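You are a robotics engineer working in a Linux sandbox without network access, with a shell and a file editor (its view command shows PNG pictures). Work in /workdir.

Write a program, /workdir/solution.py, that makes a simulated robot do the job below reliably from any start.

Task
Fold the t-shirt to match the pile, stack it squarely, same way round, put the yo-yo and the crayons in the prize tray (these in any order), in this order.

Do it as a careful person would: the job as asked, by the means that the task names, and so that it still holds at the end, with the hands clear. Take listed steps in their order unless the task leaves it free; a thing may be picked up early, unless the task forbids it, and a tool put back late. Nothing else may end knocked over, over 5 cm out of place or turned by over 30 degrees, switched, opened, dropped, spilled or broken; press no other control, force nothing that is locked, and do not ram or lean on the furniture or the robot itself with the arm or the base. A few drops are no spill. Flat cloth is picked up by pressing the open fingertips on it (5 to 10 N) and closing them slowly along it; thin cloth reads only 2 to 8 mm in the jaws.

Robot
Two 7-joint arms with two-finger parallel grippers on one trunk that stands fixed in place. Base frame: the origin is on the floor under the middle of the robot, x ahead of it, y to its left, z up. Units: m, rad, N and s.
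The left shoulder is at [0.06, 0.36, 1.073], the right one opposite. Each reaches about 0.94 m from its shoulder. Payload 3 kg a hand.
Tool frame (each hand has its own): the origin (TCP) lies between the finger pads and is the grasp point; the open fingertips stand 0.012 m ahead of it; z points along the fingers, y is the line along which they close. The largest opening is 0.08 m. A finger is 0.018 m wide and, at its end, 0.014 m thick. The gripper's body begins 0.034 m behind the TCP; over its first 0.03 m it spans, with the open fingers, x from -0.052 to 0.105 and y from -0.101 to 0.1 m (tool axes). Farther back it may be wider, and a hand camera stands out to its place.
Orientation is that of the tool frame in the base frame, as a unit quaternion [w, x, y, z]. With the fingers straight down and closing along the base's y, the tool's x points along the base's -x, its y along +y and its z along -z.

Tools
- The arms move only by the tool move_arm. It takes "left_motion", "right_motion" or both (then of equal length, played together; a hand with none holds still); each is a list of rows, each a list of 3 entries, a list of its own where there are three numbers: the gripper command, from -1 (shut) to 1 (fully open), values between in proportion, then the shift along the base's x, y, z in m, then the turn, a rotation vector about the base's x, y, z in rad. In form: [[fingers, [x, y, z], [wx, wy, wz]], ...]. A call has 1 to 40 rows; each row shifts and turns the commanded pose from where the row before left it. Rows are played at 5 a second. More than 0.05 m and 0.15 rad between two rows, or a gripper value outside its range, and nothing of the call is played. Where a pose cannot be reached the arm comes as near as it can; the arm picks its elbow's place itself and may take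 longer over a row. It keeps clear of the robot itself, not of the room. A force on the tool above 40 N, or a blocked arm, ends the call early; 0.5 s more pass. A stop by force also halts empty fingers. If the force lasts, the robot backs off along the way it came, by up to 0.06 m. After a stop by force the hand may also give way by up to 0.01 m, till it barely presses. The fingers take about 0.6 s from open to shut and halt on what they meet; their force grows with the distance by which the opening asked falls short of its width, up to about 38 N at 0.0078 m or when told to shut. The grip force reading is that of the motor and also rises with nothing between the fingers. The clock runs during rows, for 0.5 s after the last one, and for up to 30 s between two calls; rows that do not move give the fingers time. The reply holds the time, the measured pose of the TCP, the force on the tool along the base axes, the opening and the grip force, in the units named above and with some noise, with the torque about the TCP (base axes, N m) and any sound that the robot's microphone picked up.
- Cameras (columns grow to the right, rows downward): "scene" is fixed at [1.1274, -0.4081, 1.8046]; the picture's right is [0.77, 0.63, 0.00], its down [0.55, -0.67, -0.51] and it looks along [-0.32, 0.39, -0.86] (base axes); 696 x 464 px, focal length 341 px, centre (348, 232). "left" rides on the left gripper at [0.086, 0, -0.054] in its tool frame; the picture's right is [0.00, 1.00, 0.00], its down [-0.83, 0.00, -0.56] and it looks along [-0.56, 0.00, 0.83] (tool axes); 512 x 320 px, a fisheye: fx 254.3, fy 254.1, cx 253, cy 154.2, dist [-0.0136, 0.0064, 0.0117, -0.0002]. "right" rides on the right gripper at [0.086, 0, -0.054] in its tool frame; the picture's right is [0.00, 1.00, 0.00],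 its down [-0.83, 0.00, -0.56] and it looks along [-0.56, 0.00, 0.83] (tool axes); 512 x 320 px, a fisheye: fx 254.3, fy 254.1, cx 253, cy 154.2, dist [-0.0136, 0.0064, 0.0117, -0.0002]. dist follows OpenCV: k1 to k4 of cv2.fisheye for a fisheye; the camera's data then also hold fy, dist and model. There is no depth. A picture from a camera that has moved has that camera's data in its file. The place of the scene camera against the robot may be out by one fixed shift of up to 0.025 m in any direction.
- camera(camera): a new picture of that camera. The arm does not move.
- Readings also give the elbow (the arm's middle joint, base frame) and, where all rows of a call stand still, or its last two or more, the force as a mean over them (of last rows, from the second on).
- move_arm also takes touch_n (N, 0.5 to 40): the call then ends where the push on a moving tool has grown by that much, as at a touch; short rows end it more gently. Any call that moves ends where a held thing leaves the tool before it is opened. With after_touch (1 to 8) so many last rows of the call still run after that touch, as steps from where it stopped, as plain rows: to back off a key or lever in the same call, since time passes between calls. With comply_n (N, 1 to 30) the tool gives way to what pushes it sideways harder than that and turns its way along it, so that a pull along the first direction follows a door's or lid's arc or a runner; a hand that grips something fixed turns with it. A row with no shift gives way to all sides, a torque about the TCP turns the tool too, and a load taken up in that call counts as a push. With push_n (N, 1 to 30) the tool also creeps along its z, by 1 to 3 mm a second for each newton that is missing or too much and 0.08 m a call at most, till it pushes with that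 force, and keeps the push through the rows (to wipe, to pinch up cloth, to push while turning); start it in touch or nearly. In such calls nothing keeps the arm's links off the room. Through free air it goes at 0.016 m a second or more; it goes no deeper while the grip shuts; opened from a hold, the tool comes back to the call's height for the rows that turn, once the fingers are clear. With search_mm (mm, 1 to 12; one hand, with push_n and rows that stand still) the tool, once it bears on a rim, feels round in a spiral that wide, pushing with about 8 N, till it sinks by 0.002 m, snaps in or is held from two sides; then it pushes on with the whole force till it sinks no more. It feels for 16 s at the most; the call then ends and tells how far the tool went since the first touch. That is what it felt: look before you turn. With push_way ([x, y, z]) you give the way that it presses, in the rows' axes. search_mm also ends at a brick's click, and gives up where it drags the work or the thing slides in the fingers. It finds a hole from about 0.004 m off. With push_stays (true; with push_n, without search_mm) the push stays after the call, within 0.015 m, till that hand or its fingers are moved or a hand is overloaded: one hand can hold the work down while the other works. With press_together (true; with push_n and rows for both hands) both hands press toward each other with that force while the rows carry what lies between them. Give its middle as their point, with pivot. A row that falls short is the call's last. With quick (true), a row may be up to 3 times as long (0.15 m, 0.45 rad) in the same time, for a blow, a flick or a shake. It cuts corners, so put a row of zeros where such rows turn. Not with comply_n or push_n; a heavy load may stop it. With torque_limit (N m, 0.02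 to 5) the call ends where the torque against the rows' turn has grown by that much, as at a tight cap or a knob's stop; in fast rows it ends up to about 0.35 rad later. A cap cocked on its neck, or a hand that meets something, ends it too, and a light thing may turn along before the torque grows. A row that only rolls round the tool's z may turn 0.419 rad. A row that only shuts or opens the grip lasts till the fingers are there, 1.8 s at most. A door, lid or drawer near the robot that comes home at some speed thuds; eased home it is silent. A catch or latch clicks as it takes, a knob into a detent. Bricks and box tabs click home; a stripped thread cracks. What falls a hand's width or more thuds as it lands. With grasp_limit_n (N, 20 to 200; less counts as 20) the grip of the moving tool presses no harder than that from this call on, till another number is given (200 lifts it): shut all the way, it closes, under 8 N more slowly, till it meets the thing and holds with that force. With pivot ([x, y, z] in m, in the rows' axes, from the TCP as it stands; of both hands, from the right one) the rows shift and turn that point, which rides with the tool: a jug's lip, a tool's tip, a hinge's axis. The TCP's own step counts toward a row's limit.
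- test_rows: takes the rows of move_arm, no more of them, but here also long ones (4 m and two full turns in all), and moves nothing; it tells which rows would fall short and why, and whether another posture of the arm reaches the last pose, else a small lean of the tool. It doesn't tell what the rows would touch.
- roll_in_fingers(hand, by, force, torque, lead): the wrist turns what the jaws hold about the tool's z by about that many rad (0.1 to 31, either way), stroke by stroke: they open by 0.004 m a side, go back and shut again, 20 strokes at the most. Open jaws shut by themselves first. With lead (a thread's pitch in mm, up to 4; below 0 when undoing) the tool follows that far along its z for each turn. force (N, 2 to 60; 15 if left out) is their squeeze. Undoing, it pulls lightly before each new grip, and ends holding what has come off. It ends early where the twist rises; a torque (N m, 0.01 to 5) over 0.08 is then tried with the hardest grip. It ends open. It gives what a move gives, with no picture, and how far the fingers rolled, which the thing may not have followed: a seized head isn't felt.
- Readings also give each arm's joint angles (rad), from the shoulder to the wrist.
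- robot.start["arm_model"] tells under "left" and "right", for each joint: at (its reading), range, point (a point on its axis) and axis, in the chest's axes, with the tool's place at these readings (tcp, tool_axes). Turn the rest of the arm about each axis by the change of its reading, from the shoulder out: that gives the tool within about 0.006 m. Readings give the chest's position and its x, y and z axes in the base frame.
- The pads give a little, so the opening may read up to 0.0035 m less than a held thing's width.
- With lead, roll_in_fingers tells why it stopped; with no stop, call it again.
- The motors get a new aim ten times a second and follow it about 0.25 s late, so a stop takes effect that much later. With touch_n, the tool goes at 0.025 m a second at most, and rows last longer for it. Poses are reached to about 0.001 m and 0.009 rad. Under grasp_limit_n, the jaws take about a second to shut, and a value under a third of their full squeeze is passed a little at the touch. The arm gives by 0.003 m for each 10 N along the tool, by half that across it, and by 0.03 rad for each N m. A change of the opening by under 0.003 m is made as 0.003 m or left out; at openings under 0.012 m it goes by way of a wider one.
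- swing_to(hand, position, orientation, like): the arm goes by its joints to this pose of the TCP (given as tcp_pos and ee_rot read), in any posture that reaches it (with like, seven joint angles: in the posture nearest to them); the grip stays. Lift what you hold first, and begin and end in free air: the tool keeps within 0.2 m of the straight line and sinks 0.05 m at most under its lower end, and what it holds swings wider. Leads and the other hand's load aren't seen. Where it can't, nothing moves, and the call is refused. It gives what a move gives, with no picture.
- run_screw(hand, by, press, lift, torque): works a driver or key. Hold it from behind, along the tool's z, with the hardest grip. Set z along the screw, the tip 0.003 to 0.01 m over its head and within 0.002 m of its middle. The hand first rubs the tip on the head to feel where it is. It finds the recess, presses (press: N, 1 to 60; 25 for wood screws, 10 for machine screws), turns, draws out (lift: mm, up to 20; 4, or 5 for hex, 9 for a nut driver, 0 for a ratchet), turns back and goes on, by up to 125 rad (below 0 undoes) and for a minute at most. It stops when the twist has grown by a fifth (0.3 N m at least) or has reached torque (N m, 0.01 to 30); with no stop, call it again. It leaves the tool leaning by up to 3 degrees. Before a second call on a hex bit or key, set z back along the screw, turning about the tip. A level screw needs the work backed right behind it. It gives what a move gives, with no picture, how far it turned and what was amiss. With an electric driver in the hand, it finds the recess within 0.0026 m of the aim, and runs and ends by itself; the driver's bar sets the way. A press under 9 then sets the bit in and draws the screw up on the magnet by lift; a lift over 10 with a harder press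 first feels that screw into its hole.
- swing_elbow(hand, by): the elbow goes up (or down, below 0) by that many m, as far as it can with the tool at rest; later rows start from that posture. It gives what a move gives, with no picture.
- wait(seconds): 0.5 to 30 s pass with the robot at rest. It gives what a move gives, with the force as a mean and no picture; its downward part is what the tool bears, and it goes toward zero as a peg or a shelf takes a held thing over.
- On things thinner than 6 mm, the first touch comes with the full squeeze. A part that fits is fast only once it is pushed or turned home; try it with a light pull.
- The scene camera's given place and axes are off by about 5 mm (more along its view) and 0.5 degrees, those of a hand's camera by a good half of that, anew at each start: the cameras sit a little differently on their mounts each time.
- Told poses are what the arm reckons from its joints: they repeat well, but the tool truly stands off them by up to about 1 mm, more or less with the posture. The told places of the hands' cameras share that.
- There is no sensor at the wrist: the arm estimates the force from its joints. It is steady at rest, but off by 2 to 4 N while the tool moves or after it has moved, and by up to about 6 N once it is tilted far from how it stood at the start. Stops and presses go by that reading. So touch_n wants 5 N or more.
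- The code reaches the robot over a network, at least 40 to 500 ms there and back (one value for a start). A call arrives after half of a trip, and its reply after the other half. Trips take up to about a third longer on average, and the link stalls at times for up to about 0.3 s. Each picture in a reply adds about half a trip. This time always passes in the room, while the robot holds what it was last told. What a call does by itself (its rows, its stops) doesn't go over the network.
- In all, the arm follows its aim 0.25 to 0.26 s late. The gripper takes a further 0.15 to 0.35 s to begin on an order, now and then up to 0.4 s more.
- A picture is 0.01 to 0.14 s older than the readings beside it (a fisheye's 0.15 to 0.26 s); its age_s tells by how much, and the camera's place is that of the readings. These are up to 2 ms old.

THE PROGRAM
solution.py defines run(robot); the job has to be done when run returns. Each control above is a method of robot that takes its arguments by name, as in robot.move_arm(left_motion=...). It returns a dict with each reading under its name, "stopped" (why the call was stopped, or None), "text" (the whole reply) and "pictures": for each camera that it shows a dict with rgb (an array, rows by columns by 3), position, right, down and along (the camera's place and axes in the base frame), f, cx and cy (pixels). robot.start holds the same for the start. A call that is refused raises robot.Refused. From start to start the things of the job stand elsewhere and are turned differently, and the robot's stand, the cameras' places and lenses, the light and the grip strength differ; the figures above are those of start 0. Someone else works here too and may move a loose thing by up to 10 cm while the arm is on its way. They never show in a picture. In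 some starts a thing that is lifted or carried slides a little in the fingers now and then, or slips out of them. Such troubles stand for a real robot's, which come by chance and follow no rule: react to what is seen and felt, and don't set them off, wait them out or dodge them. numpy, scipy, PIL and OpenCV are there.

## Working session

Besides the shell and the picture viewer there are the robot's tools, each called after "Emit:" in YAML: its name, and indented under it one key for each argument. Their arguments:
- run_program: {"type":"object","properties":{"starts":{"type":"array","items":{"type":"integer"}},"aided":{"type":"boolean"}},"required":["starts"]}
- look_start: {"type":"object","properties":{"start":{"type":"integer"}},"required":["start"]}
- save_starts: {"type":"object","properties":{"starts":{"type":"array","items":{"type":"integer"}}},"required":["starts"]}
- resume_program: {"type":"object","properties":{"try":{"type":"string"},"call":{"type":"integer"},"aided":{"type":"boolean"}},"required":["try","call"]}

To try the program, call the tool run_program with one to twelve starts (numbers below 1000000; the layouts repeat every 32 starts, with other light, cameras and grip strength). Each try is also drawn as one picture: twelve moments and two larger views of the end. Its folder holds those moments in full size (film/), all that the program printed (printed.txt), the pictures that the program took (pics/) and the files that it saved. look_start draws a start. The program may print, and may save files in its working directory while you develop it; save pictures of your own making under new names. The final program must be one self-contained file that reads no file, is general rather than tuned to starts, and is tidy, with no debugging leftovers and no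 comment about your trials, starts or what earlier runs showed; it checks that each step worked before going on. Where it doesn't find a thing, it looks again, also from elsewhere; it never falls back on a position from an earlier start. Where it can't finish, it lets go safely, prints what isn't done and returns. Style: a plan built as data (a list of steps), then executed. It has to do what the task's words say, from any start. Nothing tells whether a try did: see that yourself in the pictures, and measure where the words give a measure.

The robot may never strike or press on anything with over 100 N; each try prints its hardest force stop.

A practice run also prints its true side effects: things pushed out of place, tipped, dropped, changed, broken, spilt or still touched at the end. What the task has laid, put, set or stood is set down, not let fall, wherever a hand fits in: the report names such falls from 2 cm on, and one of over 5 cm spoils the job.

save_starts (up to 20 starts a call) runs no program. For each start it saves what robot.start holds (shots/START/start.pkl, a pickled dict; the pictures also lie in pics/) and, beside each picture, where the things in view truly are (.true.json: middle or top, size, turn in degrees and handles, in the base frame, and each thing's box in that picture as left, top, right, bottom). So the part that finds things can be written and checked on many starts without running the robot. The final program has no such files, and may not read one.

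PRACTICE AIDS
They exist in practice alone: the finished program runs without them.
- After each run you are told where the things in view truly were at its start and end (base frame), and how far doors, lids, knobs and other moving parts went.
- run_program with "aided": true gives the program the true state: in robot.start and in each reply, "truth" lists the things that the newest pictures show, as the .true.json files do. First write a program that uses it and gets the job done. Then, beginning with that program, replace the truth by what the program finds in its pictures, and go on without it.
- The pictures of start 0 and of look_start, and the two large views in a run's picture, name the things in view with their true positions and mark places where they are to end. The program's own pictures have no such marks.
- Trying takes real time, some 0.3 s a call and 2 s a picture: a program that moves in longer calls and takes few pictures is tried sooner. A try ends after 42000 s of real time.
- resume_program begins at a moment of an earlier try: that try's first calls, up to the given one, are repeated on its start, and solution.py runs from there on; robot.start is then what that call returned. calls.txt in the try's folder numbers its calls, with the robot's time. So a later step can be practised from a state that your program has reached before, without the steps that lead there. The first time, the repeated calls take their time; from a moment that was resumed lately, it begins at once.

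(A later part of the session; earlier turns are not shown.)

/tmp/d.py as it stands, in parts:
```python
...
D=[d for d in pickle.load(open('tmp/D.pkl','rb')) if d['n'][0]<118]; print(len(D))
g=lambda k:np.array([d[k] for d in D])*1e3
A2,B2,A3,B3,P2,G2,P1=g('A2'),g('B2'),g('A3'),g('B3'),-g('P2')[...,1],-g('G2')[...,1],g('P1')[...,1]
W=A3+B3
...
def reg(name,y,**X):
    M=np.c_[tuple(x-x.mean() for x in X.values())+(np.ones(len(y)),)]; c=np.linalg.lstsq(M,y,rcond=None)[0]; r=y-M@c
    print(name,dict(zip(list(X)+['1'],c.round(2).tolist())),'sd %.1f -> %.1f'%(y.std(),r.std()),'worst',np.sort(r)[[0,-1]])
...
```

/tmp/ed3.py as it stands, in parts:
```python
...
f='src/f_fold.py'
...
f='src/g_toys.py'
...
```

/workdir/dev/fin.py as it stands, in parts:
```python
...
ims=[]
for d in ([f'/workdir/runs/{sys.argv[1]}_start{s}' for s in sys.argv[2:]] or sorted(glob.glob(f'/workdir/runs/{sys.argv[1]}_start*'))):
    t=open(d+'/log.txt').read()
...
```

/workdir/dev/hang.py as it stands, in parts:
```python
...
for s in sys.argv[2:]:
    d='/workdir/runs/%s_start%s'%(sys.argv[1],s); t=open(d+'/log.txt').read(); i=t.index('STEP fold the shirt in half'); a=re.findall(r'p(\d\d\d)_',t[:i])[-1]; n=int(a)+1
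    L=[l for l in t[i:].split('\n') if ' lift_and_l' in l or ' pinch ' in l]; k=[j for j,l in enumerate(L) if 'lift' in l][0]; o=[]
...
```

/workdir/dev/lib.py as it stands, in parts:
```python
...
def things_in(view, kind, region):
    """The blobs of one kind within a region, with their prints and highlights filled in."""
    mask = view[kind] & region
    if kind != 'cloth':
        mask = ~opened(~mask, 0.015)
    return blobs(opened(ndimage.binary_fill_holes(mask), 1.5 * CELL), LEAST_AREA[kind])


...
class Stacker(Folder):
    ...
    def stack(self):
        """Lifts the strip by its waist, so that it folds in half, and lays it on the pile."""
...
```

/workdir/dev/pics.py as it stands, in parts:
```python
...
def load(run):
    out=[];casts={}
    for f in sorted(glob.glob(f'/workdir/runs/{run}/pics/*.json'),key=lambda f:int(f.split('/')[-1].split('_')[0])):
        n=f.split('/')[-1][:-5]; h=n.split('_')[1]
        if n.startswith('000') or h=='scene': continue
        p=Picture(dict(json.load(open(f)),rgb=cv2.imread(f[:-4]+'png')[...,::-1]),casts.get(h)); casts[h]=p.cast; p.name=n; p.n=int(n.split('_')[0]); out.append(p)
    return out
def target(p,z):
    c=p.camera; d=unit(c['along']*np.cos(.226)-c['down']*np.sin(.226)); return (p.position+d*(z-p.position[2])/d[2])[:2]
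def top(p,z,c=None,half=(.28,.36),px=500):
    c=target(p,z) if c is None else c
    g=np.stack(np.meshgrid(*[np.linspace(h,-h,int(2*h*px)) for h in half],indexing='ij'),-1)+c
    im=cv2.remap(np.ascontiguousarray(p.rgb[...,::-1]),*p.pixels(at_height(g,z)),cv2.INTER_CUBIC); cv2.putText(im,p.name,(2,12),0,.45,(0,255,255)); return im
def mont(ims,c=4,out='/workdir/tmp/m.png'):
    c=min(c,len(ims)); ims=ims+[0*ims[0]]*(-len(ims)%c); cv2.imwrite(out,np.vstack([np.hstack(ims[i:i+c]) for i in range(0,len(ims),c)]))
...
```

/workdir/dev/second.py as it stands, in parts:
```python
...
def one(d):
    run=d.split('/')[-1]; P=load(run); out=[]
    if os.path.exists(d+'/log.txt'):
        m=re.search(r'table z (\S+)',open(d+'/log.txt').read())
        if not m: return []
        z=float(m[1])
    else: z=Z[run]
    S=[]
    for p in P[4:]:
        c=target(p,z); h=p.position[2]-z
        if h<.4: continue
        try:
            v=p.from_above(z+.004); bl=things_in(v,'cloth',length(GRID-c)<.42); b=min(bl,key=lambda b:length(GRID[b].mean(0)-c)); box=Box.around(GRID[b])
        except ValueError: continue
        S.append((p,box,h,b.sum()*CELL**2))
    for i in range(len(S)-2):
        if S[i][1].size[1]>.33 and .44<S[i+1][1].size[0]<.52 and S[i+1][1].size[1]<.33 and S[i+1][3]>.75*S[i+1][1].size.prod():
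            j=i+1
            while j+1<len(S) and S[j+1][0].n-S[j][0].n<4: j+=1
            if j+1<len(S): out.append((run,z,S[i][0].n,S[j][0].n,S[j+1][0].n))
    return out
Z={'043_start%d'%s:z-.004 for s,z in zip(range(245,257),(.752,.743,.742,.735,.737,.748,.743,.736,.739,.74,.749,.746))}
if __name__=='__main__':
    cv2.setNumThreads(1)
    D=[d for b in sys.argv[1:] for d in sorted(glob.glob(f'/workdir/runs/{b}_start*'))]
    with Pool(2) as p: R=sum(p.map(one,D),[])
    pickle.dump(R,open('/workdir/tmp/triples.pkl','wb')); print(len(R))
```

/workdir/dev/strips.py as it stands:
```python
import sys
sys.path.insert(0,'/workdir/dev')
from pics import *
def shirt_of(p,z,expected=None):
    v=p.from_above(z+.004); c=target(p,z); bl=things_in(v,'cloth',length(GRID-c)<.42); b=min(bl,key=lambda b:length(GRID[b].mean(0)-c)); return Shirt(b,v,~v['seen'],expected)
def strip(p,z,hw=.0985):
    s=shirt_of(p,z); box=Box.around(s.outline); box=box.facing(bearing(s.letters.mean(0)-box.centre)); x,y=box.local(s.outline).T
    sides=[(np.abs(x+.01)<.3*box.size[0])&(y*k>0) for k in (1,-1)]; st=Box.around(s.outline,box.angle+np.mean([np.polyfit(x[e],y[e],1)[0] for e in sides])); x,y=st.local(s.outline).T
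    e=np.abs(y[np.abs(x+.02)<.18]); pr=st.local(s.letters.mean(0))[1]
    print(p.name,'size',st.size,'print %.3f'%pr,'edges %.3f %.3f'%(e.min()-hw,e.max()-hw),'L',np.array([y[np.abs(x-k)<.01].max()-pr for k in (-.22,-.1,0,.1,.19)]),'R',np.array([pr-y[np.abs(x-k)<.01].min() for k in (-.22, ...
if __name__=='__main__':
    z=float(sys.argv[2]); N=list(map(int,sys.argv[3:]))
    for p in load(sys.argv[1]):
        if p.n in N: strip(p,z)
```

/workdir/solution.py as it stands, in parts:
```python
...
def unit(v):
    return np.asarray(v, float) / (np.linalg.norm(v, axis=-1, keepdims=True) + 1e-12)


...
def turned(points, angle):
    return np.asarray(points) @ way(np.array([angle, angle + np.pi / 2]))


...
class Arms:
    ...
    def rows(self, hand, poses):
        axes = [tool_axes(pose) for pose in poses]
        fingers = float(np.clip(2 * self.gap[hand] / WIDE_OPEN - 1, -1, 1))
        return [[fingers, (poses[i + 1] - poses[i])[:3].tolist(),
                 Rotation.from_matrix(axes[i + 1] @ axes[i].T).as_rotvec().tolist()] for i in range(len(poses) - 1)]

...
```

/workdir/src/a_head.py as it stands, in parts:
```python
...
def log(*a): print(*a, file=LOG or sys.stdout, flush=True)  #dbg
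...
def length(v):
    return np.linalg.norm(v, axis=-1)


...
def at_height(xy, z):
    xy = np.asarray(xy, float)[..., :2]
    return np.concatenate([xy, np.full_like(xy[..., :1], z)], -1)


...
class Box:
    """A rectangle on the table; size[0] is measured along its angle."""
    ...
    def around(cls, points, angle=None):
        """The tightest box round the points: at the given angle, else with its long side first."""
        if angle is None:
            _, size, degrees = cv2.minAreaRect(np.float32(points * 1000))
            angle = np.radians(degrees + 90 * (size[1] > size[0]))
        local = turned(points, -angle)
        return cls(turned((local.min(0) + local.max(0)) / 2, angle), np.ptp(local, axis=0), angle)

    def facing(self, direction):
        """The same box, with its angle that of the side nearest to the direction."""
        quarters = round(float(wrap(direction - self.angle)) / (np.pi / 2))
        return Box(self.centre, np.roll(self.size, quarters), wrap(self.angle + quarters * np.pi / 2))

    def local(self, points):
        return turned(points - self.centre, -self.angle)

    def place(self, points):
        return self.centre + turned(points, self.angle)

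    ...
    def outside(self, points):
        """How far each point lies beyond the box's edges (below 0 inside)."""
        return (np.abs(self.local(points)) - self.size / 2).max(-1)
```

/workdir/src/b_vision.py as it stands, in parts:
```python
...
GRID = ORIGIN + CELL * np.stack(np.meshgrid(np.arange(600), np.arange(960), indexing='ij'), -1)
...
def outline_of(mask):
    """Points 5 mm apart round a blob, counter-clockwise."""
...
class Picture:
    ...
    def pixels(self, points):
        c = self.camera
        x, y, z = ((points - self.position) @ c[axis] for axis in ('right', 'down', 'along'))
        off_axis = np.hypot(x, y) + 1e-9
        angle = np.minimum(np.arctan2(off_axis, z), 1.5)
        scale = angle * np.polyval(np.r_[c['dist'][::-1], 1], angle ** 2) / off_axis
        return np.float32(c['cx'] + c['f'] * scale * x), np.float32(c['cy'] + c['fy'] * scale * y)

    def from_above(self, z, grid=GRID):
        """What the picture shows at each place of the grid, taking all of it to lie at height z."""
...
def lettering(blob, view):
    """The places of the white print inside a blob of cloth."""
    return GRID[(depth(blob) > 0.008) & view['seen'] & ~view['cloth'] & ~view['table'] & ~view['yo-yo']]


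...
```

```bash
cd /workdir && cat > /tmp/a.py <<'EOF'
import sys,pickle
sys.path.insert(0,'/workdir/dev')
from strips import *
R=pickle.load(open('tmp/triples.pkl','rb')); ims=[]
T=[t for t in R if t[0] in('042_start236','043_start245','033_start224') ]+[('043_start253',.735,81,93,107)]
for run,z,a,b,c in T:
    P={p.n:p for p in load(run)}; s=shirt_of(P[a],z); cc=s.place([-.41,.09]); print(run,a,b,c,s.neck,s.angle)
    for n in (a,b): im=top(P[n],z+.004,cc,(.11,.12),1450); cv2.putText(im,run[9:],(2,30),0,.5,(0,255,255)); ims.append(im)
mont(ims,4)
EOF
python3 /tmp/a.py; grep -n -A8 "^fold_under" runs/042_start236/log.txt | cut -c1-260 | head -12;  grep -n -A8 "^fold_under" runs/042_start237/log.txt | cut -c1-260 | head -9
```

```text
033_start224 114 126 130 [ 0.392 -0.223] -1.9624787073969925
042_start236 99 111 115 [ 0.316 -0.195] -2.175535498204357
043_start245 88 100 112 [ 0.58  -0.219] -1.6817630425956471
043_start253 81 93 107 [ 0.532 -0.191] -1.6318106794613838
106:fold_under 1 True 0.006090713794104363 [-0.044  0.112 -0.446  0.098]
107-   path cost [(np.float64(0.96), 0.88, 0.08)]
108- 75 test [array([0.226, 0.   , 0.   ]), array([0.966, 0.   , 0.   ])] every row is in reach
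109- 76 travel     t=217.7 r=842 l [ 0.651  0.116  0.81   0.222 -0.004 -0.   ] F[-0.2, -1.8, 1.4] w34.6 q[ 0.4  0.6  0.   1.9 -0.   0.6  0.6] r [ 0.433 -0.222  0.811  0.968 -0.001  0.006] F[-1.5, -1.0, -0.5] w35.3 q[ 0.8  0.2 -0.4  2.7  0.3  0.3 -0.8]  
110- 77 pinch      t=219.8 r=850 l [0.651 0.117 0.762 0.222 0.    0.   ] F[-1.7, 0.0, 6.7] w34.6 q[ 0.4  0.7  0.   1.8 -0.   0.6  0.6] r [ 0.433 -0.221  0.762  0.965 -0.003  0.001] F[-1.6, -0.3, 5.7] w35.3 q[ 0.7  0.4 -0.2  2.7  0.5  0.1 -1. ]  
111- 78 pinch      t=223.4 r=892 l [ 0.652  0.117  0.762  0.222  0.    -0.002] F[-0.7, -0.4, 5.4] w3.2 q[ 0.4  0.7  0.   1.8 -0.   0.6  0.6] r [ 0.433 -0.22   0.762  0.963 -0.002 -0.005] F[-1.7, -0.6, 7.4] w3.4 q[ 0.7  0.4 -0.2  2.7  0.5  0.1 -1. ]  
112- 79 fold_under t=226.5 r=930 l [ 0.489  0.239  0.922  0.231  0.    -0.002] F[0.3, -0.9, 0.5] w3.2 q[ 0.3 -0.1 -0.   2.6  0.   0.6  0.5] r [ 0.251 -0.108  0.924  0.968 -0.068 -0.081] F[-0.9, 0.4, -1.2] w3.4 q[ 1.1 -0.4 -0.2  2.9 -0.1  0.8  0. ]  
113- 81 fold_under t=229.9 r=968 l [0.657 0.117 0.77  0.222 0.004 0.004] F[-1.3, -0.1, 1.2] w3.2 q[ 0.4  0.7  0.   1.8 -0.   0.6  0.6] r [ 0.424 -0.219  0.769  0.968 -0.002 -0.001] F[-2.1, 1.5, 0.8] w3.4 q[ 0.7  0.3 -0.2  2.7  0.5  0.1 -0.9]  
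114- 82 let_go     t=231.3 r=983 l [0.657 0.117 0.77  0.222 0.004 0.004] F[-1.2, -0.2, 1.0] w23.2 q[ 0.4  0.7  0.   1.8 -0.   0.6  0.6] r [ 0.424 -0.219  0.769  0.968 -0.001 -0.003] F[-2.0, 1.5, 0.4] w23.4 q[ 0.7  0.3 -0.2  2.7  0.5  0.1 -0.9]  
--
122:fold_under -1 False 0.0 [-0.044 -0.105 -0.457 -0.106]
123-   path cost [(np.float64(0.19), 0.11, 0.08)]
87:fold_under 1 True 0.008644603647065152 [-0.044  0.112 -0.444  0.091]
88-   path cost [(np.float64(0.11), 0.07, 0.04)]
89- 64 test [array([-1.693,  0.   ,  0.   ]), array([1.448, 0.   , 0.   ])] every row is in reach
90- 65 travel     t=176.6 r=920 l [ 0.683  0.227  0.799 -1.69   0.002  0.004] F[0.1, 1.8, 1.4] w34.6 q[ 0.1  0.7  0.1  1.9 -0.1  0.6 -1.4] r [ 0.654 -0.173  0.799  1.45   0.003 -0.003] F[-0.3, 0.8, 1.1] w35.4 q[ 0.2  0.6  0.1  1.9 -0.1  0.6 -1.1]  
91- 66 pinch      t=178.6 r=930 l [ 0.682  0.226  0.75  -1.698  0.004 -0.005] F[-0.4, 0.5, 3.4] w34.6 q[ 0.1  0.8  0.1  1.8 -0.1  0.5 -1.4] r [ 0.654 -0.173  0.75   1.449  0.003 -0.   ] F[-1.0, 0.2, 3.8] w35.4 q[ 0.3  0.7  0.1  1.9 -0.1  0.5 -1.1]  
92- 67 pinch      t=180.6 r=952 l [ 0.682  0.226  0.75  -1.697  0.005 -0.006] F[0.9, 0.0, 3.4] w2.4 q[ 0.1  0.8  0.1  1.8 -0.1  0.5 -1.4] r [ 0.654 -0.173  0.75   1.449  0.006 -0.   ] F[-0.9, 0.3, 3.1] w3.5 q[ 0.3  0.7  0.1  1.9 -0.1  0.5 -1.1]  
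93- 68 fold_under t=183.6 r=983 l [ 0.49   0.26   0.91  -1.687 -0.008  0.   ] F[-0.6, 0.3, -1.1] w2.4 q[ 0.1 -0.   0.1  2.6  0.   0.6 -1.5] r [ 0.439 -0.157  0.912  1.449 -0.004 -0.001] F[0.4, -0.1, -0.4] w3.5 q[ 0.3 -0.1  0.2  2.6  0.   0.6 -1. ]  
94- 70 fold_under t=186.8 r=1020 l [ 0.693  0.229  0.758 -1.698 -0.001  0.004] F[-2.0, 0.4, 0.3] w2.4 q[ 0.1  0.8  0.1  1.8 -0.1  0.6 -1.4] r [ 0.644 -0.176  0.757  1.449 -0.004 -0.001] F[-1.4, 0.9, 0.3] w3.5 q[ 0.2  0.7  0.1  1.9 -0.1  0.5 -1.1]  
95- 71 let_go     t=188.1 r=1031 l [ 0.693  0.229  0.758 -1.698 -0.001  0.004] F[-1.5, 0.4, 0.3] w23.2 q[ 0.1  0.8  0.1  1.8 -0.1  0.6 -1.4] r [ 0.644 -0.176  0.757  1.449 -0.004 -0.001] F[-1.3, 0.7, 0.2] w23.5 q[ 0.2  0.7  0.1  1.9 -0.1  0.5 -1.1]  
```

View /workdir/tmp/m.png

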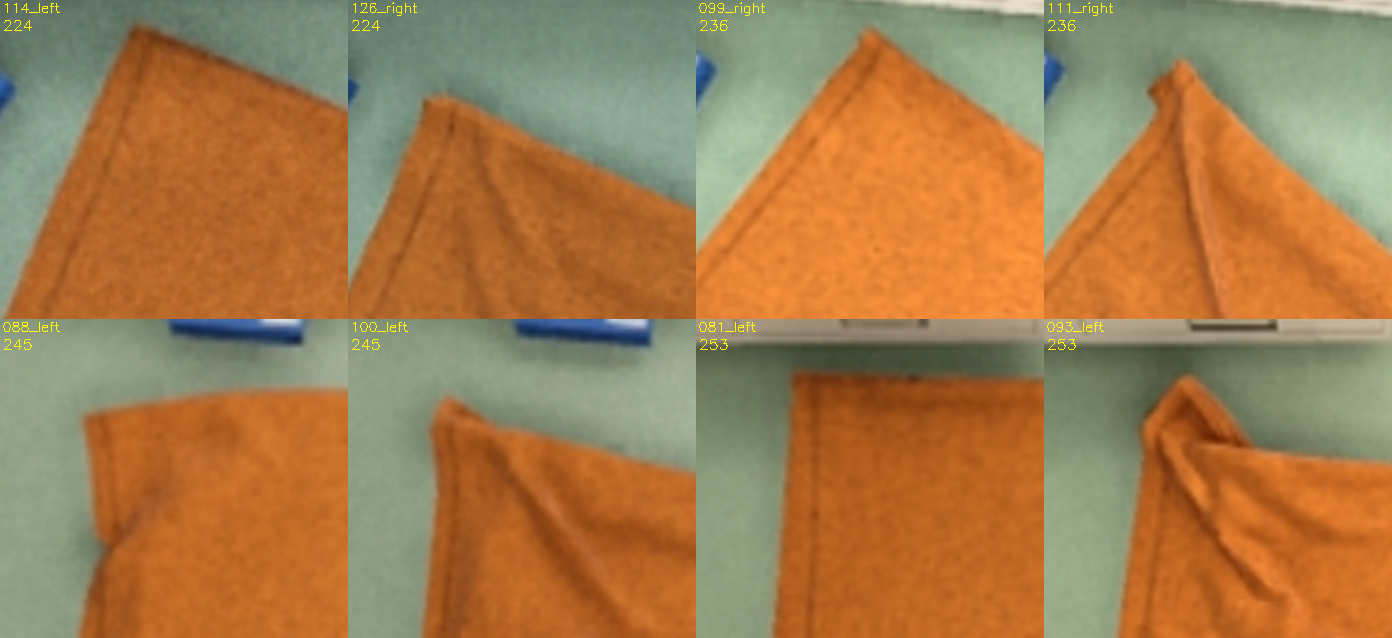

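```bash
cd /workdir && sed -i 's/S\[j+1\]\[0\].n-S\[j\]\[0\].n<4/S[j+1][0].n-S[j][0].n<7/' dev/second.py && sed -i 's/S\[i+1\]\[3\]>.75/S[i+1][3]>.7/' dev/second.py && OMP_NUM_THREADS=1 python3 dev/second.py 026 031 032 033 042 043 && cat > /tmp/b.py <<'EOF'
import sys,pickle,re
sys.path.insert(0,'/workdir/dev')
from strips import *
R=pickle.load(open('tmp/triples.pkl','rb')); out=[]
for run,z,a,b,c in R:
    P={p.n:p for p in load(run)}; n=(a,b,c)
    s1=shirt_of(P[a],z); s2=shirt_of(P[b],z,(s1.neck,s1.angle)); s3=shirt_of(P[c],z,(s1.neck,s1.angle))
    if not len(s3.letters) or Box.around(s3.outline).size[1]>.27: print('skip',run,n); continue
    logged=None
    if os.path.exists(f'runs/{run}/log.txt'):
        t=open(f'runs/{run}/log.txt').read(); F=re.findall(r'^fold_under (\S+) (\S+) (\S+) \[(.*)\]',t,re.M)
        if n[0]<135 and len(F)>1: logged=[np.array(f[3].split(),float).reshape(2,2) for f in F[:2]]
    for s in (s1,s2,s3): s.blob=np.packbits(s.blob)
    out.append((run,z,n,s1,s2,s3,logged))
pickle.dump(out,open('tmp/triples3.pkl','wb'))
EOF
OMP_NUM_THREADS=1 python3 /tmp/b.py; python3 /tmp/c.py > /tmp/c.out; cp /tmp/b.py dev/tr_b.py; cp /tmp/c.py dev/tr_c.py; cat > /tmp/e.py <<'EOF'
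exec(open('/tmp/d.py').read().split('for k,v in dict')[0]); exec('def reg'+open('/tmp/d.py').read().split('def reg')[1].split('for i in')[0])
G1=g('G1')[...,1]; A1=g('A1'); d1=G1-P1; Px=g('P1')[...,0]; c1=g('c1')[:,1]
tip=np.array([d['o2'][d['o2'][:,0]<-.23,1].max() for d in D])*1e3
hemx=np.array([d['o1'][(np.abs(d['o1'][:,1]-d['P1'][1,1])<.006)][:,0].min() for d in D])*1e3
print('d1',d1.mean(0),d1.std(0),'A1',A1.mean(0),A1.std(0),'tip',tip.mean(),tip.std())
for i in np.argsort(-tip)[:12]: print(D[i]['run'],'tip %.0f'%tip[i],'P1',P1[i].round(),'d',d1[i].round(),'flap %.0f'%(A1[i,0]-P1[i,1]),'inset %.0f'%(Px[i,1]-hemx[i]),'A2',A2[i].round(),'A3',A3[i].round())
print('flap',(A1[:,0]-P1[:,1]).mean(),(A1[:,0]-P1[:,1]).std(),'inset',(Px[:,1]-hemx).mean())
reg('tip',tip,Ph=P1[:,1],ds=d1[:,0],dh=d1[:,1],A=A1[:,0])
for i in range(5): reg('A2[%d]'%i,A2[:,i],Ps=P1[:,0],Ph=P1[:,1],ds=d1[:,0],dh=d1[:,1],c=c1)
for i in range(5): reg('A3[%d]'%i,A3[:,i],Ps=P1[:,0],Ph=P1[:,1],ds=d1[:,0],dh=d1[:,1],c=c1)
for i in range(5): reg('W[%d]'%i,W[:,i],Ps=P2[:,0],Ph=P2[:,1],A=A2[:,i],ds=G2[:,0]-P2[:,0],dh=G2[:,1]-P2[:,1])
for b in('026','031','032','033','042','043'):
    k=[d['run'][:3]==b for d in D]; print(b,'tip',tip[k].mean().round(),'P1',P1[k].mean(0).round(),'d1',d1[k].mean(0).round(),'A2',A2[k].mean(0).round(),'P2',P2[k].mean(0).round(),'W',W[k].mean(0).round())
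EOF
python3 /tmp/e.py
```

```text
76
skip 026_start202 (87, 100, 116)
66
d1 [-10.07   7.59] [2.79 3.73] A1 [155.34 158.91 162.24 259.33 196.94] [ 7.52  4.7   3.98 11.67  7.47] tip 103.48012393961068 8.858440708489828
043_start253 tip 150 P1 [105.  91.] d [-11.   3.] flap 66 inset 18 A2 [150. 101. 102. 107. 113.] A3 [148. 104. 105. 106. 109.]
043_start245 tip 132 P1 [105.  85.] d [-11.   9.] flap 49 inset 19 A2 [121. 106.  99. 108. 113.] A3 [120. 109. 103. 109. 112.]
042_start236 tip 120 P1 [105.  91.] d [-13.   0.] flap 66 inset 18 A2 [114. 100.  94. 102. 108.] A3 [116. 105. 100. 104. 105.]
043_start256 tip 116 P1 [97. 88.] d [-7.  2.] flap 69 inset 18 A2 [115. 105. 100. 106. 113.] A3 [111. 107. 104. 109. 113.]
032_start316 tip 115 P1 [106.  86.] d [-11.   9.] flap 71 inset 18 A2 [111. 101.  98. 107. 113.] A3 [107. 106. 101. 105. 107.]
043_start246 tip 115 P1 [106.  90.] d [-11.   6.] flap 55 inset 19 A2 [110.  98.  91.  99. 108.] A3 [111. 104.  99. 104. 108.]
033_start228 tip 113 P1 [106.  92.] d [-6.  7.] flap 76 inset 19 A2 [110.  96.  98. 105. 111.] A3 [103. 101. 101. 105. 107.]
043_start248 tip 112 P1 [99. 88.] d [-3.  8.] flap 65 inset 18 A2 [112. 105.  98. 104. 107.] A3 [117. 110. 103. 104. 102.]
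031_start212 tip 111 P1 [104.  83.] d [-6. 15.] flap 69 inset 19 A2 [105.  96.  95. 102. 111.] A3 [104. 101. 102. 106. 110.]
043_start250 tip 109 P1 [101.  93.] d [-5.  3.] flap 65 inset 19 A2 [108. 101.  98.  99. 105.] A3 [108. 105. 102. 101. 100.]
031_start214 tip 109 P1 [106.  91.] d [-9.  7.] flap 70 inset 18 A2 [106. 100. 101. 102. 106.] A3 [102. 102. 104. 107. 107.]
042_start239 tip 109 P1 [107.  91.] d [-12.   4.] flap 57 inset 19 A2 [108.  97.  93. 102. 111.] A3 [101.  99.  98. 102. 106.]
flap 68.69959455499243 6.185540578022832 inset 18.23054850386802
tip {'Ph': 0.51, 'ds': 0.41, 'dh': -0.63, 'A': -0.53, '1': 103.48} sd 8.9 -> 7.9 worst [-11.64  42.56]
A2[0] {'Ps': -0.01, 'Ph': 0.26, 'ds': 0.01, 'dh': -0.26, 'c': -0.2, '1': 101.83} sd 8.3 -> 7.9 worst [-10.84  44.6 ]
A2[1] {'Ps': -0.08, 'Ph': 0.22, 'ds': 0.31, 'dh': 0.01, 'c': -0.18, '1': 95.57} sd 4.7 -> 4.2 worst [-7.97 12.6 ]
A2[2] {'Ps': 0.23, 'Ph': 0.32, 'ds': 0.35, 'dh': 0.26, 'c': -0.28, '1': 93.33} sd 5.1 -> 4.4 worst [-11.52   9.37]
A2[3] {'Ps': 0.36, 'Ph': 0.19, 'ds': 0.06, 'dh': 0.24, 'c': -0.12, '1': 99.72} sd 4.2 -> 4.0 worst [-7.38  9.07]
A2[4] {'Ps': 0.6, 'Ph': 0.18, 'ds': -0.23, 'dh': 0.2, 'c': -0.16, '1': 106.4} sd 4.7 -> 4.2 worst [-9.39 10.36]
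A3[0] {'Ps': 0.48, 'Ph': 0.39, 'ds': -0.02, 'dh': 0.08, 'c': -0.34, '1': 103.43} sd 8.6 -> 8.2 worst [-13.84  40.53]
A3[1] {'Ps': 0.33, 'Ph': 0.27, 'ds': 0.19, 'dh': 0.26, 'c': -0.23, '1': 100.58} sd 5.2 -> 4.8 worst [-10.85  11.75]
A3[2] {'Ps': 0.42, 'Ph': 0.34, 'ds': 0.24, 'dh': 0.32, 'c': -0.27, '1': 98.66} sd 5.4 -> 4.8 worst [-10.75  13.14]
A3[3] {'Ps': 0.48, 'Ph': 0.19, 'ds': -0.12, 'dh': 0.17, 'c': -0.2, '1': 101.9} sd 4.5 -> 4.2 worst [-8.99 10.95]
A3[4] {'Ps': 0.71, 'Ph': 0.14, 'ds': -0.47, 'dh': 0.1, 'c': -0.29, '1': 104.17} sd 5.1 -> 4.6 worst [-10.62  12.42]
W[0] {'Ps': 0.22, 'Ph': 0.91, 'A': 0.88, 'ds': 0.58, 'dh': -0.1, '1': 203.15} sd 11.3 -> 4.8 worst [-10.25   9.94]
W[1] {'Ps': 0.31, 'Ph': 0.77, 'A': 0.57, 'ds': 0.08, 'dh': -0.01, '1': 196.14} sd 8.3 -> 4.2 worst [-8.76 12.59]
W[2] {'Ps': 0.61, 'Ph': 0.59, 'A': 0.61, 'ds': 0.12, 'dh': 0.16, '1': 193.47} sd 9.0 -> 3.8 worst [-9.85 10.9 ]
W[3] {'Ps': 0.76, 'Ph': 0.34, 'A': 0.69, 'ds': 0.03, 'dh': 0.04, '1': 199.14} sd 9.1 -> 4.2 worst [-8.12 11.55]
W[4] {'Ps': 1.21, 'Ph': 0.11, 'A': 0.9, 'ds': 0.31, 'dh': -0.06, '1': 206.23} sd 11.4 -> 4.4 worst [-9.52 10.98]
026 tip 101.0 P1 [105.  86.] d1 [-10.   8.] A2 [100.  96.  96. 100. 107.] P2 [96. 94.] W [200. 197. 196. 200. 208.]
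031 tip 101.0 P1 [105.  85.] d1 [-11.   9.] A2 [100.  95.  93.  99. 107.] P2 [96. 92.] W [199. 194. 194. 201. 209.]
032 tip 102.0 P1 [105.  85.] d1 [-11.   9.] A2 [101.  96.  94. 102. 108.] P2 [92. 94.] W [199. 195. 192. 198. 206.]
033 tip 100.0 P1 [103.  85.] d1 [-10.   8.] A2 [ 98.  93.  91.  97. 104.] P2 [94. 92.] W [198. 194. 192. 199. 205.]
042 tip 106.0 P1 [105.  90.] d1 [-10.   5.] A2 [103.  94.  91.  99. 106.] P2 [ 94. 100.] W [212. 202. 197. 201. 208.]
043 tip 112.0 P1 [103.  89.] d1 [-8.  6.] A2 [109.  99.  95. 101. 106.] P2 [91. 96.] W [210. 197. 191. 197. 202.]
```

```bash
cd /workdir && cat > dev/fin2.py <<'EOF'
"""fin2.py batch z1 z2 ... (tray 'top' z of each start): the stacked shirts from above in the pile's axes, for final-form runs"""
import sys
sys.path.insert(0,'/workdir/dev')
from pics import *
def blob(p,z):
    v=p.from_above(z); c=target(p,z); bl=things_in(v,'cloth',length(GRID-c)<.35)
    b=min(bl,key=lambda b:length(GRID[b].mean(0)-c),default=None)
    return (b,v) if b is not None and length(GRID[b].mean(0)-c)<.1 else (None,v)
ims=[]
for d,z in zip(sorted(glob.glob(f'/workdir/runs/{sys.argv[1]}_start*')),map(float,sys.argv[2:])):
    z-=.004; P=load(d.split('/')[-1]); B=[blob(p,z+.02)[0] for p in P]; L=[Box.around(GRID[b]).size[0] if b is not None else 0 for b in B]
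    for i in range(1,len(P)-1):
        if L[i]>.42 and .2<L[i+1]<.33 and .2<L[i-1] and P[i+1].n-P[i].n>8 and P[i].n-P[i-1].n<6 and i>10 and (i+2>=len(P) or L[i+2]<.4 or P[i+2].n-P[i+1].n>6):
            v=P[i-1].from_above(z+.031); c=GRID[B[i+1]].mean(0); st=Box.around(GRID[blob(P[i],z+.004)[0]])
            b=things_in(v,'cloth',(length(GRID-c)<.19)&((st.outside(GRID)>0)|(st.size[0]>.52)))[0]; pile=Box.around(outline_of(b)); le=lettering(b,v)
            pile=pile.facing(pile.angle+np.pi/2*pile.local(le).std(0).argmin()); pile=pile.facing(pile.angle+np.pi*(pile.local(le)[:,0].mean()>0))
            p=P[i+1]; b,v=blob(p,z+.0585); o=pile.local(outline_of(b)); x,y=(o-o.mean(0)).T
            box=Box.around(o,np.mean([np.polyfit(x[e],y[e],1)[0] for e in [(np.abs(x)<.07)&(y*s>0) for s in (1,-1)]])); x,y=box.local(o).T
            out=max(np.max(y*s)-np.median(s*y[(np.abs(x)<.08)&(y*s>0)]) for s in (1,-1))
            print(d[-3:],p.name,'pile',pile.size,'size',box.size,'edges',np.r_[-o.min(0),o.max(0)]-np.tile(pile.size/2,2),'out %.3f turn %.1f print %.3f'%(out,np.degrees(box.angle),box.local(pile.local(lettering(b,v)).mean(0))[1]))
            g=np.linspace(.15,-.15,330); pts=pile.place(np.stack(np.meshgrid(g,g,indexing='ij'),-1))
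            im=cv2.remap(np.ascontiguousarray(p.rgb[...,::-1]),*p.pixels(at_height(pts,z+.06)),cv2.INTER_CUBIC)
            h=np.int32(pile.size[::-1]/2*1100); cv2.rectangle(im,tuple((165-h).tolist()),tuple((165+h).tolist()),(255,255,255),1)
            cv2.putText(im,d.split('start')[1],(2,12),0,.45,(0,255,255)); ims.append(im)
mont(ims)
EOF
python3 dev/fin2.py 043 .752 .743 .742 .735 .737 .748 .743 .736 .739 .74 .749 .746
```

```text
245 137_right pile [0.23  0.208] size [0.25  0.227] edges [0.004 0.003 0.011 0.015] out 0.004 turn 2.2 print -0.013
246 170_right pile [0.229 0.208] size [0.237 0.205] edges [ 0.004  0.001  0.004 -0.005] out 0.003 turn 0.6 print -0.006
247 131_right pile [0.233 0.208] size [0.241 0.211] edges [ 0.001  0.006  0.007 -0.002] out 0.004 turn 0.4 print -0.007
249 173_right pile [0.231 0.221] size [0.238 0.238] edges [0.006 0.005 0.013 0.012] out 0.011 turn 5.3 print -0.010
250 154_right pile [0.23  0.208] size [0.24  0.201] edges [ 0.004 -0.001  0.006 -0.005] out 0.004 turn -0.4 print -0.008
251 149_right pile [0.228 0.207] size [0.236 0.211] edges [ 0.001  0.005  0.007 -0.001] out 0.003 turn 0.4 print 0.001
252 125_right pile [0.229 0.206] size [0.239 0.197] edges [ 0.008 -0.007  0.001 -0.001] out 0.002 turn -1.1 print -0.003
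253 171_right pile [0.228 0.206] size [0.237 0.209] edges [ 0.009  0.006  0.001 -0.002] out 0.003 turn 0.1 print 0.003
254 153_right pile [0.23  0.207] size [0.245 0.205] edges [ 0.007 -0.     0.01   0.002] out 0.005 turn 1.7 print -0.020
255 144_right pile [0.23  0.216] size [0.242 0.212] edges [ 0.004  0.007  0.005 -0.008] out 0.001 turn -1.5 print 0.006
256 143_right pile [0.24  0.208] size [0.245 0.23 ] edges [ 0.002  0.009 -0.003  0.014] out 0.008 turn 4.3 print -0.012
```

View /workdir/tmp/m.png

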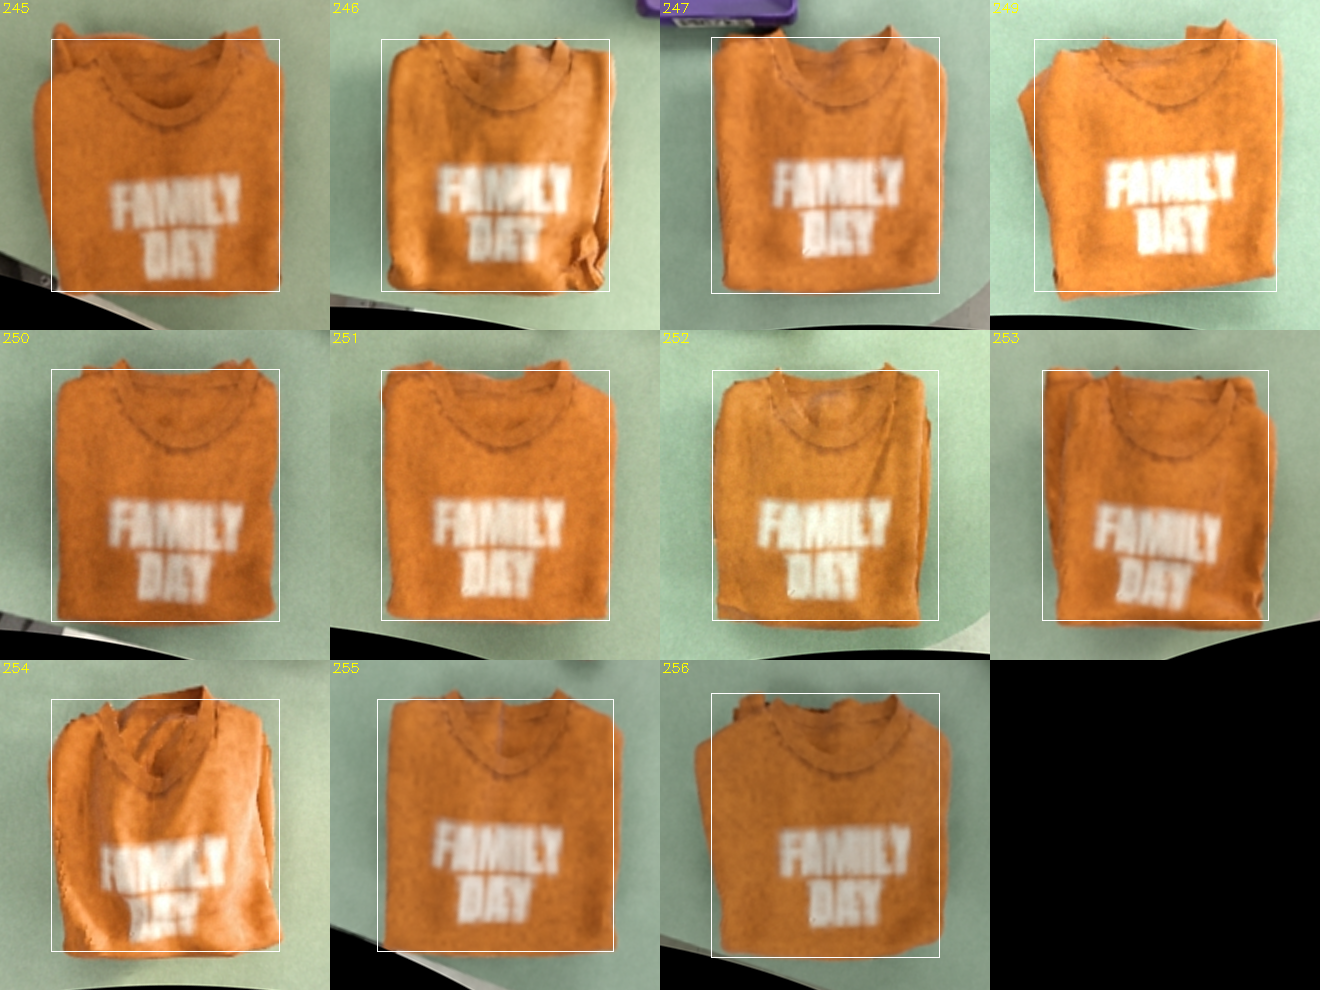

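```bash
cd /workdir; for b in 026 031 032 033 042; do grep -h "roll\b\|^ROLL\|^WAIST_INSET" $(ls -d runs/${b}_* | head -1)/solution.py | cut -c1-150; echo; done; cat > dev/stk.py <<'EOF'
"""per side: strip half widths, roll, stacked half widths (all from the print)"""
import sys,re,pickle
sys.path.insert(0,'/workdir/dev')
from pics import *
from second import Z
from multiprocessing import Pool
def blob(p,z):
    v=p.from_above(z); c=target(p,z); bl=things_in(v,'cloth',length(GRID-c)<.35)
    b=min(bl,key=lambda b:length(GRID[b].mean(0)-c),default=None)
    return (b,v) if b is not None and length(GRID[b].mean(0)-c)<.1 else (None,v)
def shape(b,v,stacked):
    o=outline_of(b); le=lettering(b,v); box=Box.around(o)
    le=le[length(le-np.median(le,0))<.085]
    if stacked: box=box.facing(box.angle+np.pi/2*box.local(le).std(0).argmin())
    box=box.facing(box.angle+np.pi*((box.local(le)[:,0].mean()>0)==stacked)); x,y=box.local(o).T
    a=box.angle+np.mean([np.polyfit(x[e],y[e],1)[0] for e in [(np.abs(x)<.3*box.size[0])&(y*s>0) for s in (1,-1)]])
    return turned(o-le.mean(0),-a),turned(le-le.mean(0),-a)
def one(d):
    run=d.split('/')[-1]; t=open(d+'/log.txt').read() if os.path.exists(d+'/log.txt') else None
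    if t and 'table z' not in t: return []
    z=float(re.search(r'table z (\S+)',t)[1]) if t else Z[run]
    P=load(run); B=[blob(p,z+.02)[0] for p in P]; L=[Box.around(GRID[b]).size[0] if b is not None else 0 for b in B]
    for i in range(11,len(P)-1):
        if .42<L[i]<.53 and .2<L[i+1]<.33 and .2<L[i-1] and P[i+1].n-P[i].n>8 and P[i].n-P[i-1].n<6:
            s=shape(*blob(P[i],z+.004),False); f=shape(*blob(P[i+1],z+.0585),True); roll=None; w=None
            if t:
                m=re.search(r'lift_and_l.*? l \[(.*?)\].*? w(\S+).*? r \[(.*?)\].*? w(\S+)',t[t.index('STEP fold the shirt in half'):]); l,r=(np.array(m[k].split(),float) for k in (1,3))
                u=unit((r-l)[:2]); roll=(l[4:]@u,-r[4:]@u); w=(float(m[2]),float(m[4]),length((r-l)[:2]))
            return [(run,s,f,roll,w,P[i].n,P[i+1].n,z)]
    return []
if __name__=='__main__':
    cv2.setNumThreads(1)
    with Pool(2) as p: R=sum(p.map(one,[d for b in sys.argv[1:] for d in sorted(glob.glob(f'/workdir/runs/{b}_start*'))]),[])
    pickle.dump(R,open('/workdir/tmp/stk.pkl','wb')); print(len(R))
EOF
OMP_NUM_THREADS=1 python3 dev/stk.py 026 031 032 033 042 043; cat > /tmp/f.py <<'EOF'
import pickle,numpy as np
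np.set_printoptions(precision=2,suppress=True,linewidth=200)
R=pickle.load(open('tmp/stk.pkl','rb')); rows=[]
for run,(so,sl),(fo,fl),roll,w,a,b,z in R:
    if roll is None: roll=[np.interp(np.ptp(so[:,1])-.208,(-.007,.01),(.19,.27))]*2
    H=lambda o,k,Q:np.array([1e3*(k*o[np.abs(o[:,0]-q)<.012,1]).max(initial=0) for q in Q])
    S=[H(so,k,(-.28,-.08,.02,.09)) for k in (1,-1)]; F=[H(fo,k,(-.04,.02,.09)) for k in (1,-1)]; pw=fl[:,1].std()/sl[:,1].std()
    rows.append((run,S,F,roll,pw,w))
    if __name__=='__main__': print(run[:3],run[9:].rjust(3),np.round(roll,2),'L',S[0].round().astype(int),F[0].round().astype(int),'R',S[1].round().astype(int),F[1].round().astype(int),'flare %3d'%(F[0][2]+F[1][2]-S[0][3]-S[1][3]),'print %.2f'%pw)
EOF
python3 /tmp/f.py | tail -54
```

```text
    pairs = zip(corners, np.roll(corners, -1, 0))
    return unit(np.roll(outline, -reach, 0) - np.roll(outline, reach, 0))
        return Box(self.centre, np.roll(self.size, quarters), wrap(self.angle + quarters * np.pi / 2))
    pointing = (unit(outline - np.roll(outline, 7, 0)) + unit(outline - np.roll(outline, -7, 0))) / 2
        axes = Rotation.from_quat(np.roll(self.reading[hand + '_ee_rot'], -1)).as_matrix()
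WAIST_INSET, WAIST_GAP, ALL_LAYERS = 0.038, 0.06, 0.0051
ROLL = 0.4 * np.array([0, 1, 1, 1, 1, 1, 1, 0.8, 0.3, 0, 0])

    pairs = zip(corners, np.roll(corners, -1, 0))
    return unit(np.roll(outline, -reach, 0) - np.roll(outline, reach, 0))
        return Box(self.centre, np.roll(self.size, quarters), wrap(self.angle + quarters * np.pi / 2))
    pointing = (unit(outline - np.roll(outline, 7, 0)) + unit(outline - np.roll(outline, -7, 0))) / 2
        axes = Rotation.from_quat(np.roll(self.reading[hand + '_ee_rot'], -1)).as_matrix()
WAIST_INSET, WAIST_GAP, ALL_LAYERS = 0.038, 0.06, 0.0051
ROLL = 0.22 * np.array([0, 1, 1, 1, 1, 1, 1, 0.8, 0.3, 0, 0])

    pairs = zip(corners, np.roll(corners, -1, 0))
    return unit(np.roll(outline, -reach, 0) - np.roll(outline, reach, 0))
        return Box(self.centre, np.roll(self.size, quarters), wrap(self.angle + quarters * np.pi / 2))
    pointing = (unit(outline - np.roll(outline, 7, 0)) + unit(outline - np.roll(outline, -7, 0))) / 2
        axes = Rotation.from_quat(np.roll(self.reading[hand + '_ee_rot'], -1)).as_matrix()
WAIST_INSET, WAIST_GAP, ALL_LAYERS = 0.038, 0.06, 0.0051
ROLL = np.array([0, 1, 1, 1, 1, 1, 1, 0.8, 0.3, 0, 0])

    pairs = zip(corners, np.roll(corners, -1, 0))
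    return unit(np.roll(outline, -reach, 0) - np.roll(outline, reach, 0))
        return Box(self.centre, np.roll(self.size, quarters), wrap(self.angle + quarters * np.pi / 2))
    pointing = (unit(outline - np.roll(outline, 7, 0)) + unit(outline - np.roll(outline, -7, 0))) / 2
        axes = Rotation.from_quat(np.roll(self.reading[hand + '_ee_rot'], -1)).as_matrix()
WAIST_INSET, WAIST_GAP, ALL_LAYERS = 0.038, 0.06, 0.0051
ROLL = np.array([0, 1, 1, 1, 1, 1, 1, 0.8, 0.3, 0, 0])

    pairs = zip(corners, np.roll(corners, -1, 0))
    return unit(np.roll(outline, -reach, 0) - np.roll(outline, reach, 0))
        return Box(self.centre, np.roll(self.size, quarters), wrap(self.angle + quarters * np.pi / 2))
    pointing = (unit(outline - np.roll(outline, 7, 0)) + unit(outline - np.roll(outline, -7, 0))) / 2
        axes = Rotation.from_quat(np.roll(self.reading[hand + '_ee_rot'], -1)).as_matrix()
WAIST_INSET, WAIST_GAP, ALL_LAYERS = 0.038, 0.06, 0.0051
ROLL = np.array([0, 1, 1, 1, 1, 1, 1, 0.8, 0.3, 0, 0])
        roll = ROLL * np.interp(self.strip.size[1] - pile.size[1], (-0.007, 0.01), (0.19, 0.27))
        inward = unit((routes[1] - routes[0])[:, :2]) * roll[:, None]
multiprocessing.pool.RemoteTraceback: 
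"""
Traceback (most recent call last):
  File "/workdir/dev/stk.py", line 27, in one
    m=re.search(r'lift_and_l.*? l \[(.*?)\].*? w(\S+).*? r \[(.*?)\].*? w(\S+)',t[t.index('STEP fold the shirt in half'):]); l,r=(np.array(m[k].split(),float) for k in (1,3))
                                                                                                                             ^^^
  File "/workdir/dev/stk.py", line 27, in <genexpr>
    m=re.search(r'lift_and_l.*? l \[(.*?)\].*? w(\S+).*? r \[(.*?)\].*? w(\S+)',t[t.index('STEP fold the shirt in half'):]); l,r=(np.array(m[k].split(),float) for k in (1,3))
                                                                                                                                           ~^^^
TypeError: 'NoneType' object is not subscriptable
"""

The above exception was the direct cause of the following exception:

Traceback (most recent call last):
  File "/workdir/dev/stk.py", line 33, in <module>
    with Pool(2) as p: R=sum(p.map(one,[d for b in sys.argv[1:] for d in sorted(glob.glob(f'/workdir/runs/{b}_start*'))]),[])
                             ~~~~~^^^^^^^^^^^^^^^^^^^^^^^^^^^^^^^^^^^^^^^^^^^^^^^^^^^^^^^^^^^^^^^^^^^^^^^^^^^^^^^^^^^^^^^
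TypeError: 'NoneType' object is not subscriptable
Traceback (most recent call last):
  File "/tmp/f.py", line 3, in <module>
    R=pickle.load(open('tmp/stk.pkl','rb')); rows=[]
                  ~~~~^^^^^^^^^^^^^^^^^^^^
FileNotFoundError: [Errno 2] No such file or directory: 'tmp/stk.pkl'
```

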